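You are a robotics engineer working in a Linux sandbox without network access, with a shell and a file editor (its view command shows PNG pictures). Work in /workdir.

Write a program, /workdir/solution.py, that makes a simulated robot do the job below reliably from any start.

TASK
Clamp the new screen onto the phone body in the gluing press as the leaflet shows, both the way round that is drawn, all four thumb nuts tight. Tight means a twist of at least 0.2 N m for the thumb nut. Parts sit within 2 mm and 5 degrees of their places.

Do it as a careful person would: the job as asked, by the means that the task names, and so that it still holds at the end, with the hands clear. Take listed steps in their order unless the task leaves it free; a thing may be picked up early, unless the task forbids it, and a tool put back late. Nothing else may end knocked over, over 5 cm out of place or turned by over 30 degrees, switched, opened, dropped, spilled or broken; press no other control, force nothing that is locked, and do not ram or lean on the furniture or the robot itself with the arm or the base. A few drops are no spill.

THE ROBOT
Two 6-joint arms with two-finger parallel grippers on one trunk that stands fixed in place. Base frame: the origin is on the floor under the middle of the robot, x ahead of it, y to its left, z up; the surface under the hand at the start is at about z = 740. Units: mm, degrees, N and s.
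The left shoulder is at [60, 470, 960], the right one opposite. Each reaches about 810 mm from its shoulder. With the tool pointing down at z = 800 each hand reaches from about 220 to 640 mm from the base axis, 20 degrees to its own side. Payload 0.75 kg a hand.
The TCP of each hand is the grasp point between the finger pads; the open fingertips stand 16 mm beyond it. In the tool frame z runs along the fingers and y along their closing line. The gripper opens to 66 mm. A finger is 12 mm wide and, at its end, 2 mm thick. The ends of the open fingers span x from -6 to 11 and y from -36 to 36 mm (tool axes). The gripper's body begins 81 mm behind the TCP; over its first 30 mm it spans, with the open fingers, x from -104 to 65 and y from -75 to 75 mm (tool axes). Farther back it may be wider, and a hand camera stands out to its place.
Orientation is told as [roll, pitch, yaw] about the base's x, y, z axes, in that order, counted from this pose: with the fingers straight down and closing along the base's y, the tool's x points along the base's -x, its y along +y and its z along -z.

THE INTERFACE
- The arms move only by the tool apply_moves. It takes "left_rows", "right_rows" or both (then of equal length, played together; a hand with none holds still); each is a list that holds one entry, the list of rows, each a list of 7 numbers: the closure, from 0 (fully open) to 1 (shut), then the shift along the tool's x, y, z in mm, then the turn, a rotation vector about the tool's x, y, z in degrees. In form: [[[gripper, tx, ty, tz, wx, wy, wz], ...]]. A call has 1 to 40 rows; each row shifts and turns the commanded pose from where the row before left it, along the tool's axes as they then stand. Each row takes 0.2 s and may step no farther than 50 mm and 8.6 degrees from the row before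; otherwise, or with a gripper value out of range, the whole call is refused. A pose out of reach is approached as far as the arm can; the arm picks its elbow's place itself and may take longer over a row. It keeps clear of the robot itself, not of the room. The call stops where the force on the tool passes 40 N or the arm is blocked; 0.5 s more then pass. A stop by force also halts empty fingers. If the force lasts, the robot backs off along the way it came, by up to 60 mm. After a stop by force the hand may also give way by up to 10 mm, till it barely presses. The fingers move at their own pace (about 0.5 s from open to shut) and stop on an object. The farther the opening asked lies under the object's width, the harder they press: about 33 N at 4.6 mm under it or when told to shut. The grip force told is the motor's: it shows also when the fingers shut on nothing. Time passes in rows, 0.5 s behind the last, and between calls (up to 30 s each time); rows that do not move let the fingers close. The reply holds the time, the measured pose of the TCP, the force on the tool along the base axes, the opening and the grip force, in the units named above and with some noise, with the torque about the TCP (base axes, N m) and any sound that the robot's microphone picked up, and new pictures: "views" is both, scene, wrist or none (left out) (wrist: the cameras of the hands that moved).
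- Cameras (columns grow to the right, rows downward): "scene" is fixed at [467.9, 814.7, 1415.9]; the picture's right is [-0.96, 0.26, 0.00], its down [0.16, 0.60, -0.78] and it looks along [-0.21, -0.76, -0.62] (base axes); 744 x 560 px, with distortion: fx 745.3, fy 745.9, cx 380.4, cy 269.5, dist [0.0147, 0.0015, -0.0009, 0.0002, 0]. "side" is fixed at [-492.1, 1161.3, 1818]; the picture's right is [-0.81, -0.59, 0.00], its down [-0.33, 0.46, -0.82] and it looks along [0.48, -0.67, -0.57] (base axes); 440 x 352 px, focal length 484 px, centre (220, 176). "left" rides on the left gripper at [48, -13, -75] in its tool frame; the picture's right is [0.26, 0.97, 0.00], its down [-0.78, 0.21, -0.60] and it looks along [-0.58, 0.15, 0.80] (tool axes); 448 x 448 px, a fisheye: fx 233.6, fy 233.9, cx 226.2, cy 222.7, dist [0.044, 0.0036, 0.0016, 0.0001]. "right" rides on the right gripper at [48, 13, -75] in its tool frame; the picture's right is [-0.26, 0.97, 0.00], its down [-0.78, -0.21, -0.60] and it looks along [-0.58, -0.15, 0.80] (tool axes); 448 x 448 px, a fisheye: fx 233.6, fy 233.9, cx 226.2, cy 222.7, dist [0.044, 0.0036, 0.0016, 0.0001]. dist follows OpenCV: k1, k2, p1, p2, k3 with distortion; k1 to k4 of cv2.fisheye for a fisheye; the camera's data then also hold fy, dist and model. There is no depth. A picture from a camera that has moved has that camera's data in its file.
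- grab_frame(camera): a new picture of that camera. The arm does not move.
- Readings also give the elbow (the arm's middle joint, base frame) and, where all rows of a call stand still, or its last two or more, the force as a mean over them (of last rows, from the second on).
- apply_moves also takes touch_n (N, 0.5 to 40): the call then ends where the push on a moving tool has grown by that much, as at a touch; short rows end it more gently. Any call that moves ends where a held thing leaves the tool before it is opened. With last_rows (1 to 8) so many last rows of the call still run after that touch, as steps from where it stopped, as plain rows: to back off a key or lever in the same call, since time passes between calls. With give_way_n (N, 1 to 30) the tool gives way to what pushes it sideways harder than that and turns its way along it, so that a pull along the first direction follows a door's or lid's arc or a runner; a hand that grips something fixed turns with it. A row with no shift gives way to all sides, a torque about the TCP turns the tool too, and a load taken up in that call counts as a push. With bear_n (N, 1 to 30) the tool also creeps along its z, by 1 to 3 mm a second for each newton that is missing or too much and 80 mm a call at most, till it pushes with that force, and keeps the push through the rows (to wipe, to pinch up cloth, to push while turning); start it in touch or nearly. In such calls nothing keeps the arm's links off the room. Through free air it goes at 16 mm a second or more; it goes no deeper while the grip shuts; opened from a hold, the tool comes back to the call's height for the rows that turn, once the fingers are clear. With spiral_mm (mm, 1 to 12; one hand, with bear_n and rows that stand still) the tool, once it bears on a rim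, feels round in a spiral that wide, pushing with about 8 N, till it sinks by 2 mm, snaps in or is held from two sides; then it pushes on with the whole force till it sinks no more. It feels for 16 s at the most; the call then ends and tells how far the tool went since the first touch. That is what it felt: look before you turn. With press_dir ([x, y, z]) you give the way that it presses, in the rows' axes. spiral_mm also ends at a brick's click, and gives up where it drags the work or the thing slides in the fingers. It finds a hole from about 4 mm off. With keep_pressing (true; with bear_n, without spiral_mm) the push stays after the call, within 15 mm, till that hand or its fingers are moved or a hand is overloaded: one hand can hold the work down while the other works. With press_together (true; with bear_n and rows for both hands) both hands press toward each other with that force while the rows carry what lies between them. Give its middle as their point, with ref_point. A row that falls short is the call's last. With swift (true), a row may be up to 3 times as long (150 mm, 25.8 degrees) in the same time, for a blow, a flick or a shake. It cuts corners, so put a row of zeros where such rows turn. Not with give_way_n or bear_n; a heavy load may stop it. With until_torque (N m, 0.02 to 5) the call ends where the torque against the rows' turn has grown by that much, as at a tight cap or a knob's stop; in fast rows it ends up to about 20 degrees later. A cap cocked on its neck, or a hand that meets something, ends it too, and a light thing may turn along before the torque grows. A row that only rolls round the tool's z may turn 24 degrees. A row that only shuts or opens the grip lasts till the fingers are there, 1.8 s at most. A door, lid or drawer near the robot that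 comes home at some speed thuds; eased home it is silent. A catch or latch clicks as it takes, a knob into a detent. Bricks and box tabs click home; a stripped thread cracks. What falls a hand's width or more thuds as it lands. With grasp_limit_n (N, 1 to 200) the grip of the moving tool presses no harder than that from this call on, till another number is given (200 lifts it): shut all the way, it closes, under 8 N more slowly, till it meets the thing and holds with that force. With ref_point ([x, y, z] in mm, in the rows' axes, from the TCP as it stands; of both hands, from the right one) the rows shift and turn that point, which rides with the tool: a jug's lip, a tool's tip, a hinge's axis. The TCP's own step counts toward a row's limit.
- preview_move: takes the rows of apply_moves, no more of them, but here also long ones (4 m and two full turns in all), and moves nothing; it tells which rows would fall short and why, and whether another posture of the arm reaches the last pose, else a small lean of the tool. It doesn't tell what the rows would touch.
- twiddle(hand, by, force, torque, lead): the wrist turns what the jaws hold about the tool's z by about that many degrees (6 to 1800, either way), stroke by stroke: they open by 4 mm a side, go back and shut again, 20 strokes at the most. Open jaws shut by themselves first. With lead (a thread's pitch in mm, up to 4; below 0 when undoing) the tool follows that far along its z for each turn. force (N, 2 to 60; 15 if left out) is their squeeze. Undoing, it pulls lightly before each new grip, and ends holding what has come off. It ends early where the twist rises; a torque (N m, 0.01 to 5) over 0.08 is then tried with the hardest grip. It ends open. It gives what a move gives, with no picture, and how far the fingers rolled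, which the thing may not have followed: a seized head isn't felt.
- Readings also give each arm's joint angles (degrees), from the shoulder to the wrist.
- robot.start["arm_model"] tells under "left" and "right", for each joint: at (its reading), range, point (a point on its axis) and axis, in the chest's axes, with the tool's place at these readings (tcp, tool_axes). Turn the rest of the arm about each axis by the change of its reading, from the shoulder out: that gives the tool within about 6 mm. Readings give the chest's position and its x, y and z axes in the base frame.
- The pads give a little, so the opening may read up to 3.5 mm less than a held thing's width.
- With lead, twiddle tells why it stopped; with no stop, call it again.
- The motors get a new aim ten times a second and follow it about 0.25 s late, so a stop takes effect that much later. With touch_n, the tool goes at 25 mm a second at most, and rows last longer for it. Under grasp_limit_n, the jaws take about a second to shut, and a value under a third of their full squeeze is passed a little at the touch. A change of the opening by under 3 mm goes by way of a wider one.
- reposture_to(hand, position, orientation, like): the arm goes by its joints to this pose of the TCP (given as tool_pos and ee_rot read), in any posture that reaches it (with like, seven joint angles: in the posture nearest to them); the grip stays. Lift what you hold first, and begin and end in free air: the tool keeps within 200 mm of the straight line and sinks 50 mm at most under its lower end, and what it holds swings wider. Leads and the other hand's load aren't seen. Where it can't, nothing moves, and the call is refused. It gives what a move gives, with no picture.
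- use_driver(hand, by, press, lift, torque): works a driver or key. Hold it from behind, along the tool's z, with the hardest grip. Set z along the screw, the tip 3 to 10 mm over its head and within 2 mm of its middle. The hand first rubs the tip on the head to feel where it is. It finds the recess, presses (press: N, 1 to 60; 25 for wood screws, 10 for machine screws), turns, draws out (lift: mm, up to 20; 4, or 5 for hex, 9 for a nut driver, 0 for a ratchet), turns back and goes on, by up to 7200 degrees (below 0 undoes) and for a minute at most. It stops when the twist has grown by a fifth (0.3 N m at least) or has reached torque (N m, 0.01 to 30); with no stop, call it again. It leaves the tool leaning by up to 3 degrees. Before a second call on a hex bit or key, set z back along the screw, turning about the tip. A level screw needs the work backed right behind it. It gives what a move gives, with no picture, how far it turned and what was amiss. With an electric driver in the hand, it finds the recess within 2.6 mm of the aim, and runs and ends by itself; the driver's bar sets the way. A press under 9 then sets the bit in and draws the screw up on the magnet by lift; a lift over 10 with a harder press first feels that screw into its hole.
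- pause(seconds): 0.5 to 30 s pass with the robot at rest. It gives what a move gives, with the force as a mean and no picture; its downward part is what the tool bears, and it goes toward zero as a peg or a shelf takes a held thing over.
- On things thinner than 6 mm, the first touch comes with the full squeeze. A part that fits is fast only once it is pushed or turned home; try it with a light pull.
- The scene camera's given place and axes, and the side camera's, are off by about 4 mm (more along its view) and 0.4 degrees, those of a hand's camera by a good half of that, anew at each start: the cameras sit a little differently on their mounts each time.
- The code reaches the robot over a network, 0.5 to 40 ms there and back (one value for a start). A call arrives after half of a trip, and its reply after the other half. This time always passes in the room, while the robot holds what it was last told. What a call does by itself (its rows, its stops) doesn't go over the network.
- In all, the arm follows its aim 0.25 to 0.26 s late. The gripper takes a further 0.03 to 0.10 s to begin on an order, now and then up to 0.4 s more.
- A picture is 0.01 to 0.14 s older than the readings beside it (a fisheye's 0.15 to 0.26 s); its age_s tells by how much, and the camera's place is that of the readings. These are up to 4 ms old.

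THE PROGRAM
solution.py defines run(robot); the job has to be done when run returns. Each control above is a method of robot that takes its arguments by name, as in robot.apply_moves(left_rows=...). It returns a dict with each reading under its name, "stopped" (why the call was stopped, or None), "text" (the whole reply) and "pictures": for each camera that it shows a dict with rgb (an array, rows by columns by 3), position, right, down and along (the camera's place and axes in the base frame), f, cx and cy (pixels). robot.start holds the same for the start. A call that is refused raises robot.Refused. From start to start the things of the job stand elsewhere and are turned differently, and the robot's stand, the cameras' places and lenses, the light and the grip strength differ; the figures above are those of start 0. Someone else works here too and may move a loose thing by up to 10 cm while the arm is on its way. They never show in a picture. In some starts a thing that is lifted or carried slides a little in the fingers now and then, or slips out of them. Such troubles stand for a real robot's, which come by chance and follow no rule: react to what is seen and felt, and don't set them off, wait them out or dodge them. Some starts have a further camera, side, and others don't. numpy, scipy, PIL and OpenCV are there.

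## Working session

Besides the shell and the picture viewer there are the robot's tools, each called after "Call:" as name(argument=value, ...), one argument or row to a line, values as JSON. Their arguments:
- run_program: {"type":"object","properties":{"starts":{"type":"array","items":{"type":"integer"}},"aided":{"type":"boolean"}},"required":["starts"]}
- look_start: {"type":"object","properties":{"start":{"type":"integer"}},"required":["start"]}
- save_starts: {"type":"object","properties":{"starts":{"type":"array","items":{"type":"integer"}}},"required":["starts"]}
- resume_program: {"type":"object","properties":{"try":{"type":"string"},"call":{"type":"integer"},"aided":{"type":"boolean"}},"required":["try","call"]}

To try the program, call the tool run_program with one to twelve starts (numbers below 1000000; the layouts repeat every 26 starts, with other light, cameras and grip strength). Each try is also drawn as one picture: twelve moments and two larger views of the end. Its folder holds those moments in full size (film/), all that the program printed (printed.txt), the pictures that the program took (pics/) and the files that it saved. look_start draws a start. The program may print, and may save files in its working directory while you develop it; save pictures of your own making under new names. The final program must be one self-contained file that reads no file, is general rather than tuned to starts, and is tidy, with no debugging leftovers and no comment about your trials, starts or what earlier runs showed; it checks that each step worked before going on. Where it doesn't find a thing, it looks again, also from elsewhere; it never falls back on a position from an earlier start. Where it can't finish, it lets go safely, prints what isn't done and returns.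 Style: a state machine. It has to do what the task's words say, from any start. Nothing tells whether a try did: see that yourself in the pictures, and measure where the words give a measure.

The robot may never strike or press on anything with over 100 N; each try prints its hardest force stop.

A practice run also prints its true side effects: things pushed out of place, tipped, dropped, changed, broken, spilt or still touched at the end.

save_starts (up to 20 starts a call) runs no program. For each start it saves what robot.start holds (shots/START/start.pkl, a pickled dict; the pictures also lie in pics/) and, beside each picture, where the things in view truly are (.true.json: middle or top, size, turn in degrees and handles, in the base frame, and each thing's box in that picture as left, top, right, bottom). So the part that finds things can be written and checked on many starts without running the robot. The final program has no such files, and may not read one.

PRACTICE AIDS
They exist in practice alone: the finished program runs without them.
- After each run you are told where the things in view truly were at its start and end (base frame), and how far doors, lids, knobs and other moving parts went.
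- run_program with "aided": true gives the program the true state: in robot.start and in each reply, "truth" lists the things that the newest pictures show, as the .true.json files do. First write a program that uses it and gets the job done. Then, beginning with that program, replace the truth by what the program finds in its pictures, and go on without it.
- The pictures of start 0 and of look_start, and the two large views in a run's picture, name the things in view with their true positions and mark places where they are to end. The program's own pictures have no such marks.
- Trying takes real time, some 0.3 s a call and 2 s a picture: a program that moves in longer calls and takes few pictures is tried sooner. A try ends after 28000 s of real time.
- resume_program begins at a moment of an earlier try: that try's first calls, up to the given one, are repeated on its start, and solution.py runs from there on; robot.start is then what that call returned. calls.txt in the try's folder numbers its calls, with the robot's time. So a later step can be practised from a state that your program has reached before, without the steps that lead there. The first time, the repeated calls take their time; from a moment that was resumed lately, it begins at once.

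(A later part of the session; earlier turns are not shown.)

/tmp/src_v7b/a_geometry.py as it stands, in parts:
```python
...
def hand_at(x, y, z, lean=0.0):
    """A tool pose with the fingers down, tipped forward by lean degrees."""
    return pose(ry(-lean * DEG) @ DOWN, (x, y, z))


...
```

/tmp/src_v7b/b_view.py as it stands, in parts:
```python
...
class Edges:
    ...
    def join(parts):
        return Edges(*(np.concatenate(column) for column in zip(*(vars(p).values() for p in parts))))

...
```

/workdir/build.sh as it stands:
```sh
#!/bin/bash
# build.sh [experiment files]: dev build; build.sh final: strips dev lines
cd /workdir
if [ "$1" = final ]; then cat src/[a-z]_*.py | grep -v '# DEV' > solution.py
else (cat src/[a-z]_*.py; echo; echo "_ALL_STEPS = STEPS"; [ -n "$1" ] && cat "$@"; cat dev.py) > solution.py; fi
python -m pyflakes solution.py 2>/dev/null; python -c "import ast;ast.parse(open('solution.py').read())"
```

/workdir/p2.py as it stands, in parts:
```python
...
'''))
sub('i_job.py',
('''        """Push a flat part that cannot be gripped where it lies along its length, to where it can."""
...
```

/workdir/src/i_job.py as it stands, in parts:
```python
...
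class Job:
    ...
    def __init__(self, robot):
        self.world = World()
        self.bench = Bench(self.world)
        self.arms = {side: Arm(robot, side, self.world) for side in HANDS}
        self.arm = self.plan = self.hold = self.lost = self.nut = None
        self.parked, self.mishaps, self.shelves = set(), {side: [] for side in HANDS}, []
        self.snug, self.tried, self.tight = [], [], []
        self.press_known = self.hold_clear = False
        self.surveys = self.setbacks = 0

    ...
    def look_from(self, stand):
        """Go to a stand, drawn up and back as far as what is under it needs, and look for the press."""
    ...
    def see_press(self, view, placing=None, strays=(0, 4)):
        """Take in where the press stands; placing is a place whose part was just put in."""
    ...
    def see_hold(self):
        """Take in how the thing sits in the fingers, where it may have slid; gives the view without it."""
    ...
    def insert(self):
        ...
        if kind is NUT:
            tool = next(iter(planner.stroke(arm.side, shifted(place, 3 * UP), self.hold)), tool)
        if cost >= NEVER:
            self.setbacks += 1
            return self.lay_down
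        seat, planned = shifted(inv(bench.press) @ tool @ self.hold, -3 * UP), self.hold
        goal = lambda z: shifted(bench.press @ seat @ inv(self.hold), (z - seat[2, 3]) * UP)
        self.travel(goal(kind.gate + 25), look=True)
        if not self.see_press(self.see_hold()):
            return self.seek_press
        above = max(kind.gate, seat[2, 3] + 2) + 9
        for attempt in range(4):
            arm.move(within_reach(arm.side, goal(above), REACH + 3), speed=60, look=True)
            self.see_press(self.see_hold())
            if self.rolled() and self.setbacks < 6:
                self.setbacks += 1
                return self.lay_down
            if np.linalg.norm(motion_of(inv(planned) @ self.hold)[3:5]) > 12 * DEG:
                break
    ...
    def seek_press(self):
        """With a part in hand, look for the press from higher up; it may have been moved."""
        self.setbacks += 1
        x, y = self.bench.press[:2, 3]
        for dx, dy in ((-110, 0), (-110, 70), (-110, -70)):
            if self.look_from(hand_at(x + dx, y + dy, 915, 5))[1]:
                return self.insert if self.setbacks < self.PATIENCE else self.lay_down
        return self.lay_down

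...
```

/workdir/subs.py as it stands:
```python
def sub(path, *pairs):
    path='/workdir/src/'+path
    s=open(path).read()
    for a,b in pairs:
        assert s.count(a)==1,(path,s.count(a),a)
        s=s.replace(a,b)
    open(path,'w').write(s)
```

```bash
cd /workdir && for s in 9 11 6; do echo == $s; grep -v "aim \|lower:\|follow press\|hold \|overhang\|feel " runs/024_start$s/notes.txt | cut -c1-130 | sed 's/ [0-9]*s / /' | grep -v "STATE \(choose\|approach\|grasp\|insert\|check\)" | sed -n 4,62p; done
```

```text
== 9
11 plan silicone pad [511.36 425.33 749.86] left cost 0.2 lean 0 width 58 place [0. 0.]
13    found off by [-2.58 -0.76  2.18] lean 0
13 plan silicone pad [508.77 424.57 752.04] left cost 0.2 lean 0 width 58 place [0. 0.]
14    follow silicone pad 1.00 150 [-0.83 -0.22 -0.79  0.19 -0.05 -0.09]
29    gripped 56.60 [-1.09  2.1  -0.54  0.15  0.18  0.31]
30 STATE drop
41 STATE seek
42 plan silicone pad [361.05 425.59 751.18] left cost 0.5 lean 0 width 58 place [0. 0.]
43    found off by [-8.39 -0.81  0.13] lean 0
43 plan silicone pad [352.66 424.78 751.31] left cost 0.5 lean 7 width 58 place [0. 0.]
44    follow silicone pad 1.00 150 [-0.26 -0.28  0.84  0.08 -0.03  0.01]
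52    gripped 56.70 [ 0.47 -1.21  0.83 -0.02 -0.2  -0.02]
67    seated [-0.08 -0.5  -3.73 -0.07  0.07 -0.17]
69    check silicone pad 1.00 150 [-0.09 -0.2  -0.34 -0.13 -0.22  0.31]
69 plan phone body [511.05 334.71 751.55] left cost 0.7 lean 0 width 58 place [0. 0.]
70    found off by [-2.07 -1.03  1.14] lean 0
70 plan phone body [508.98 333.68 752.69] left cost 0.7 lean 0 width 58 place [0. 0.]
71    follow phone body 0.91 311 [0.2  0.04 0.04 0.03 0.18 0.03]
78    gripped 57.20 [-1.07  0.23  1.81  0.2   0.05  0.  ]
90    seated [ 0.61 -0.58 -0.57 -0.11 -0.08 -0.29]
93    check phone body 0.65 221 [ 0.26 -0.78  0.37 -0.05 -0.39  0.27]
93 plan screen [360.13 335.   750.33] left cost 0.7 lean 0 width 58 place [0. 0.]
94    found off by [-6.15 -0.49  2.85] lean 0
94 plan screen [353.98 334.5  753.17] left cost 0.7 lean 0 width 58 place [0. 0.]
95    follow screen 1.00 302 [-0.25  0.96 -0.77 -0.22  0.    0.36]
101    gripped 56.90 [ 0.48  0.06  0.87 -0.09 -0.37 -0.27]
102 STATE drop
110 STATE seek
111 plan screen [429.04 129.9  749.  ] left cost 1000.0 lean 0 width 58 place [0. 0.]
111 STATE inspect
112    inspected [429.15 129.53 745.24] -94.29
112 plan screen [429.15 129.53 745.24] left cost 1000.0 lean 0 width 58 place [0. 0.]
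112 STATE shove
112 shove inf None None [429.15 129.53 745.24]
112 STATE survey
120 loose [('block', [379.0, -18.0, 742.0], 1.8), ('block', [461.0, -7.0, 742.0], 1.7), ('block', [541.0, 8.0, 742.0], 1.7), 
120 plan screen [429.18 129.69 749.  ] left cost 1000.0 lean 0 width 58 place [0. 0.]
120 STATE inspect
122    inspected [429.3  129.78 745.49] -94.23
122 plan screen [429.3  129.78 745.49] left cost 1000.0 lean 0 width 58 place [0. 0.]
122 STATE shove
122 shove inf None None [429.3  129.78 745.49]
122 STATE survey
130 loose [('block', [378.0, -18.0, 743.0], 1.8), ('block', [540.0, 6.0, 742.0], 1.7), ('block', [461.0, -2.0, 742.0], 1.7), 
130 plan screen [429.74 130.51 749.  ] left cost 1000.0 lean 0 width 58 place [0. 0.]
130 STATE inspect
132    inspected [429.43 129.56 745.69] -94.19
132 plan screen [429.43 129.56 745.69] left cost 1000.0 lean 0 width 58 place [0. 0.]
132 STATE shove
132 shove inf None None [429.43 129.56 745.69]
132 STATE survey
140 loose [('block', [379.0, -18.0, 742.0], 1.7), ('block', [462.0, -5.0, 742.0], 1.7), ('block', [304.0, -10.0, 742.0], 1.7)
140 plan screen [430.13 130.2  749.  ] left cost 1000.0 lean 0 width 58 place [0. 0.]
140 STATE inspect
142    inspected [429.57 129.57 745.58] -94.16
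142 plan screen [429.57 129.57 745.58] left cost 1000.0 lean 0 width 58 place [0. 0.]
142 STATE shove
142 shove inf None None [429.57 129.57 745.58]
142 STATE survey
== 11
11 plan silicone pad [459.29 330.71 752.24] left cost 0.5 lean 7 width 58 place [0. 0.]
13    found off by [-0.56  6.27  1.13] lean 1
13 plan silicone pad [458.73 336.98 753.37] left cost 0.5 lean 7 width 58 place [0. 0.]
14    follow silicone pad 0.76 114 [ 0.07 -0.09 -0.42  0.07 -0.11 -0.01]
22    gripped 56.60 [ 1.08 -0.07  0.16  0.02 -0.12 -0.34]
23 STATE drop
33 STATE seek
34 plan silicone pad [303.78 332.05 751.19] left cost 1.9 lean 7 width 58 place [0. 0.]
35    found off by [0.04 4.36 1.15] lean 0
35 plan silicone pad [303.82 336.41 752.34] left cost 1.8 lean 7 width 58 place [0. 0.]
36    follow silicone pad 0.75 113 [-0.37 -0.12 -0.09 -0.04 -0.23 -0.04]
44    gripped 56.80 [-1.33  1.07  0.87  0.08  0.11 -0.17]
52    seated [-0.65 -1.81 -2.24 -0.12 -0.02 -0.22]
54    check silicone pad 1.00 150 [-0.99  0.88  0.06  0.51  0.08  0.08]
54 plan phone body [458.01 240.09 753.49] left cost 1.0 lean 0 width 58 place [0. 0.]
55    found off by [-0.76  7.64 -1.7 ] lean 0
55 plan phone body [457.26 247.73 751.79] left cost 1.0 lean 0 width 58 place [0. 0.]
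56    follow phone body 0.89 305 [ 0.03  0.9   0.78  0.17  0.24 -0.04]
63    gripped 57.30 [-1.6   0.46 -0.17 -0.19  0.   -0.07]
72    seated [ 0.48 -0.18 -0.77 -0.14 -0.1  -0.13]
74    check phone body 0.77 265 [ 0.05 -0.46  0.61  0.35 -0.2   0.1 ]
74 plan screen [302.77 241.44 752.12] left cost 1.0 lean 7 width 58 place [0. 0.]
76    found off by [0.6  4.39 0.5 ] lean 1
76 plan screen [303.37 245.83 752.61] left cost 1.0 lean 7 width 58 place [0. 0.]
77    follow screen 1.00 302 [ 0.06  0.17  0.   -0.12 -0.    0.03]
85    gripped 56.90 [ 0.87 -0.03  0.23 -0.    0.03  0.04]
86 STATE drop
94 STATE seek
97 plan screen [354.92  82.79 780.76] left cost 0.9 lean 7 width 58 place [0. 0.]
98    found off by [ 26.94  20.28 -35.96] lean 0
98 plan screen [381.87 103.07 744.8 ] left cost 1000.0 lean 0 width 58 place [0. 0.]
98 STATE inspect
99    inspected [380.75 102.01 746.05] -86.26
99 plan screen [380.75 102.01 746.05] left cost 1000.0 lean 0 width 58 place [0. 0.]
99 STATE survey
107 loose [('block', [402.0, -123.0, 743.0], 1.7), ('block', [476.0, -114.0, 743.0], 1.7), ('block', [351.0, -99.0, 742.0], 1
107 plan screen [382.33 102.52 749.  ] left cost 1000.0 lean 0 width 58 place [0. 0.]
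107 STATE inspect
109    inspected [381.86 102.18 745.87] -86.18
109 plan screen [381.86 102.18 745.87] left cost 1000.0 lean 0 width 58 place [0. 0.]
109 STATE shove
109 shove 3.89 left [-6.32 94.79 -0.  ] [381.86 102.18 745.87]
119    shoved [374.72 116.66 757.25] [387.28  20.86 761.53]
121 plan screen [375.54 196.97 745.87] left cost 0.6 lean 7 width 58 place [0. 0.]
122    found off by [ 0.13 -6.64 -0.67] lean 0
122 plan screen [375.66 190.33 745.2 ] left cost 0.6 lean 7 width 58 place [0. 0.]
123    follow screen 0.97 295 [ 0.48  0.49 -0.13  0.02 -0.03  0.02]
130    gripped 57.30 [ 0.28  1.35  1.13  0.43 -0.2  -0.21]
139    not in [-1.8   1.53 -1.35 -0.42  0.2   0.08]
146    not in [-4.11  2.85 -1.38 -0.45  0.22 -0.24]
152    seated [-0.32  0.42 -5.62 -0.49  0.17  0.16]
154    check screen 0.99 298 [ 0.01  0.51  6.05  0.14  0.42 -0.25]
155    check screen 0.92 229 [ 0.18  0.68  5.18  0.02  0.32 -0.15]
156    check screen 1.00 298 [-0.06  0.55  5.4   0.26  0.33 -0.26]
156 plan screen [472.47  58.61 772.43] left cost 3.5 lean 7 width 58 place [0. 0.]
157    found off by [1.79 0.96 0.71] lean 0
157 plan screen [474.26  59.57 773.15] left cost 1000.0 lean 0 width 58 place [0. 0.]
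157 STATE inspect
158    inspected [472.12  58.13 772.56] -87.19
== 6
11 plan silicone pad [314.39 217.33 751.82] left cost 4.5 lean 21 width 58 place [0. 0.]
13    found off by [0.12 0.49 1.05] lean 0
13 plan silicone pad [314.51 217.83 752.87] left cost 4.5 lean 21 width 58 place [0. 0.]
14    follow silicone pad 1.00 150 [ 0.12  0.61 -0.85 -0.02 -0.1  -0.06]
19    gripped 56.80 [ 0.1  -0.73  1.69 -0.11 -0.35 -0.23]
20 STATE drop
26 STATE seek
27 plan silicone pad [356.35 -97.56 781.15] right cost 1.7 lean 7 width 58 place [0. 0.]
29    found off by [ 22.84  14.2  -42.29] lean 0
29 plan silicone pad [379.19 -83.36 738.86] left cost 1000.0 lean 0 width 58 place [0. 0.]
29 STATE inspect
30    inspected [380.16 -84.38 740.09] 93.08
30 plan silicone pad [380.16 -84.38 740.09] left cost 1000.0 lean 0 width 58 place [0. 0.]
30 STATE shove
30 shove inf None None [380.16 -84.38 740.09]
30 STATE survey
39 loose [('block', [447.0, -314.0, 743.0], 1.8), ('block', [345.0, -184.0, 742.0], 1.7), ('block', [599.0, -326.0, 742.0], 1
39 plan silicone pad [470.31 226.36 752.32] left cost 4.6 lean 21 width 58 place [0. 0.]
41    found off by [-0.93 -0.73  0.65] lean 0
41 plan silicone pad [469.38 225.63 752.97] left cost 4.6 lean 21 width 58 place [0. 0.]
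42    follow silicone pad 1.00 150 [-0.77  0.73 -1.15 -0.06 -0.02  0.03]
48    gripped 57.00 [-0.64  0.29  1.17  0.24  0.21 -0.27]
60    seated [-1.38 -0.26 -3.73  0.33 -0.4  -0.47]
63    check silicone pad 1.00 150 [-0.04  1.29 -0.26  0.08  0.34  0.29]
63 plan phone body [475.41 135.91 751.96] left cost 6.9 lean 21 width 58 place [0. 0.]
65    found off by [-2.55  0.22  0.81] lean 0
65 plan phone body [472.85 136.13 752.77] left cost 5.9 lean 21 width 58 place [0. 0.]
66    follow phone body 0.85 297 [ 0.35  0.19  0.22 -0.12 -0.1  -0.12]
73    gripped 57.20 [ 0.68  0.47  1.08 -0.14 -0.19 -0.27]
75 STATE seek_press
78 STATE seek_press
81 STATE seek_press
83 STATE seek_press
86 STATE seek_press
89 STATE seek_press
92 STATE seek_press
95 STATE seek_press
98 STATE seek_press
101 STATE seek_press
104 STATE seek_press
107 STATE seek_press
109 STATE seek_press
112 STATE seek_press
116 TROUBLE the phone body is not in the fingers
116 STATE recover
120    check phone body 0.20 69 [-2.04 -0.37 -2.13 -0.55 -0.03  0.18]
121    check phone body 0.24 77 [-0.93  0.66 -1.51 -0.11  0.4   0.38]
122    check phone body 0.18 64 [-0.57 -0.23 -2.54 -0.08  0.17  0.48]
122 STATE seek
125 STATE finish
```

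```bash
cd /workdir && cat show2.py; sed -n '/^74 /,/^82 /p' runs/024_start6/notes.txt | cut -c1-150 | head -24; python show2.py 024_start6:75 024_start6:76 024_start6:77 024_start6:78 2>&1 | tail -3
```

```text
# show2.py run:n[z] ...: pictures of several runs, smaller
exec(open('fw.py').read())
ims=[];C={}
for a in sys.argv[1:]:
    run,n=a.split(':');z='z' in n;nom='n' in n;n=int(n.strip('zn'))
    if '_' not in run: run=sorted(glob.glob('runs/*_start'+run))[-1][5:]
    if run not in C: C[run]=log(run),stream(f'runs/{run}/keep.pkl')
    L,K=C[run];o=unpack(L[n])
    for side,p in o['pictures'].items():
        if side not in HANDS: continue
        marks=[(*d['marks'],'%s %.2f %s'%(d['what'],d['share'],'%.2f'%d['extra'] if d['what']=='find' else '')) for t,k,d in K if k==n and t=='trace' and d['side']==side and not nom]
        im=overlay(p['rgb'],marks,2.5)[225:225+500,310:310+500].copy() if z else overlay(p['rgb'],marks,500/448)[:500,:500].copy()
        cv2.putText(im,a,(5,490),0,.7,(0,255,255),2);ims.append(im)
c=3 if len(ims)>4 or len(ims)==3 else 2 if len(ims)>1 else 1
while len(ims)%c: ims.append(ims[0]*0)
cv2.imwrite('v/s.png',np.vstack([np.hstack(ims[i:i+c]) for i in range(0,len(ims),c)]))
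74 176s    hold phone body 0.80 264 [-0.32  0.22  1.09  0.01  0.11 -0.12]
74 176s    overhang 1.08
74 176s STATE insert
75 181s    hold phone body 0.76 249 [-0.32 -0.09  0.21 -0.08  0.11  0.07]
75 181s    follow press 0.28 17 [-0.02  1.31 -0.3   0.19 -0.    0.01]
75 181s STATE seek_press
76 186s    hold phone body 0.72 237 [ 0.08  0.01 -0.09  0.08  0.01 -0.01]
76 186s    follow press 0.77 34 [-0.42 -2.05 -0.55 -0.31  0.13 -0.09]
77 187s    hold phone body 0.72 235 [-0.02 -0.03  0.01  0.01  0.03  0.02]
77 187s    follow press 0.86 57 [-1.27 -2.64 -1.87 -0.51  0.26  0.04]
77 187s STATE insert
78 191s    hold phone body 0.77 251 [-0.11  0.02  0.06 -0.07  0.   -0.  ]
78 191s    follow press 0.57 28 [ 0.61  0.78 -0.02  0.05 -0.26 -0.08]
78 191s STATE seek_press
79 196s    hold phone body 0.71 232 [ 0.06  0.01 -0.06  0.06  0.01 -0.01]
79 196s    follow press 0.67 28 [-0.28 -0.85  0.08 -0.09  0.07 -0.01]
80 198s    hold phone body 0.70 229 [-0.01 -0.03 -0.01 -0.03  0.02  0.  ]
80 198s    follow press 0.85 57 [-2.08 -2.51 -2.25 -0.52  0.44  0.06]
80 198s STATE insert
81 202s    hold phone body 0.76 249 [-0.09  0.01  0.05 -0.08 -0.   -0.  ]
81 202s    follow press 0.54 26 [ 0.24  0.93  0.4   0.12 -0.09 -0.17]
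81 202s STATE seek_press
82 207s    hold phone body 0.73 238 [ 0.07  0.03 -0.09  0.09  0.01  0.  ]
```

View /workdir/v/s.png

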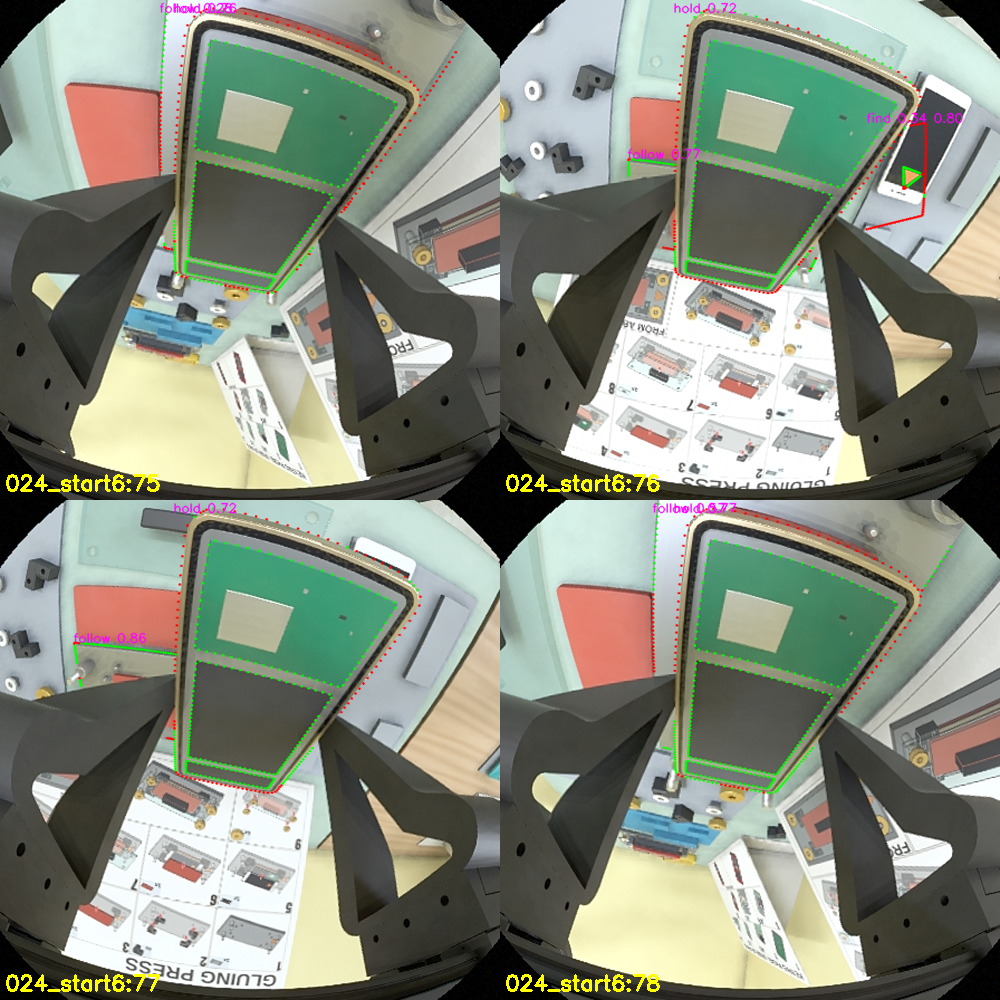

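```bash
cd /workdir && python - <<'EOF'
import glob,re
R=[]
for f in sorted(glob.glob('runs/02[01]_*/notes.txt')):
    L=open(f).read().split('\n')
    for i,l in enumerate(L):
        if 'STATE insert' in l and 'hold' in L[i+1] and 'follow press' in L[i+2]:
            w=L[i+2].split();k=' '.join(L[i+1].split()[3:5])
            R.append((int(w[5]),float(w[4]),k,f[5:16],w[0]))
    n=sum('STATE seek_press' in l for l in L)
    if n: print(f,n)
print(len(R));print(sorted(R)[:14])
EOF
python - <<'EOF'
from subs import sub
sub('i_job.py',
('''        if not self.see_press(self.see_hold()):
            return self.seek_press
''','''        just_seen, self.press_sought = self.press_sought, False
        if not self.see_press(self.see_hold()) and not just_seen:
            return self.seek_press
'''),
('''        self.press_known = self.hold_clear = False
''','''        self.press_known = self.press_sought = self.hold_clear = False
'''),
('''            if self.look_from(hand_at(x + dx, y + dy, 915, 5))[1]:
                return''','''            self.press_sought = self.look_from(hand_at(x + dx, y + dy, 915, 5))[1]
            if self.press_sought:
                return'''))
EOF
```

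```text
410
[(63, 0.49, 'thumb nut', '020_start9/', '861'), (66, 0.36, 'silicone pad', '020_start4/', '259'), (73, 0.77, 'silicone pad', '020_start10', '328'), (74, 0.74, 'phone body', '021_start56', '186'), (75, 0.74, 'screen 0.83', '020_start4/', '239'), (78, 0.61, 'phone body', '021_start41', '195'), (78, 1.0, 'corner block', '020_start7/', '22'), (80, 0.53, 'silicone pad', '020_start12', '141'), (81, 1.0, 'corner block', '021_start39', '21'), (82, 0.99, 'corner block', '020_start15', '75'), (85, 0.61, 'phone body', '020_start15', '184'), (86, 0.58, 'silicone pad', '021_start56', '161'), (86, 0.78, 'washer 0.84', '021_start46', '347'), (86, 0.98, 'corner block', '020_start0/', '20')]
```

```bash
cd /workdir && ./build.sh && rm -rf /tmp/src_v8 && cp -r src /tmp/src_v8 && df -h /workdir | tail -1 && du -sh runs
```

```text
/dev/vda        252G  5.4G   76G   7% /
3.6G	runs
```

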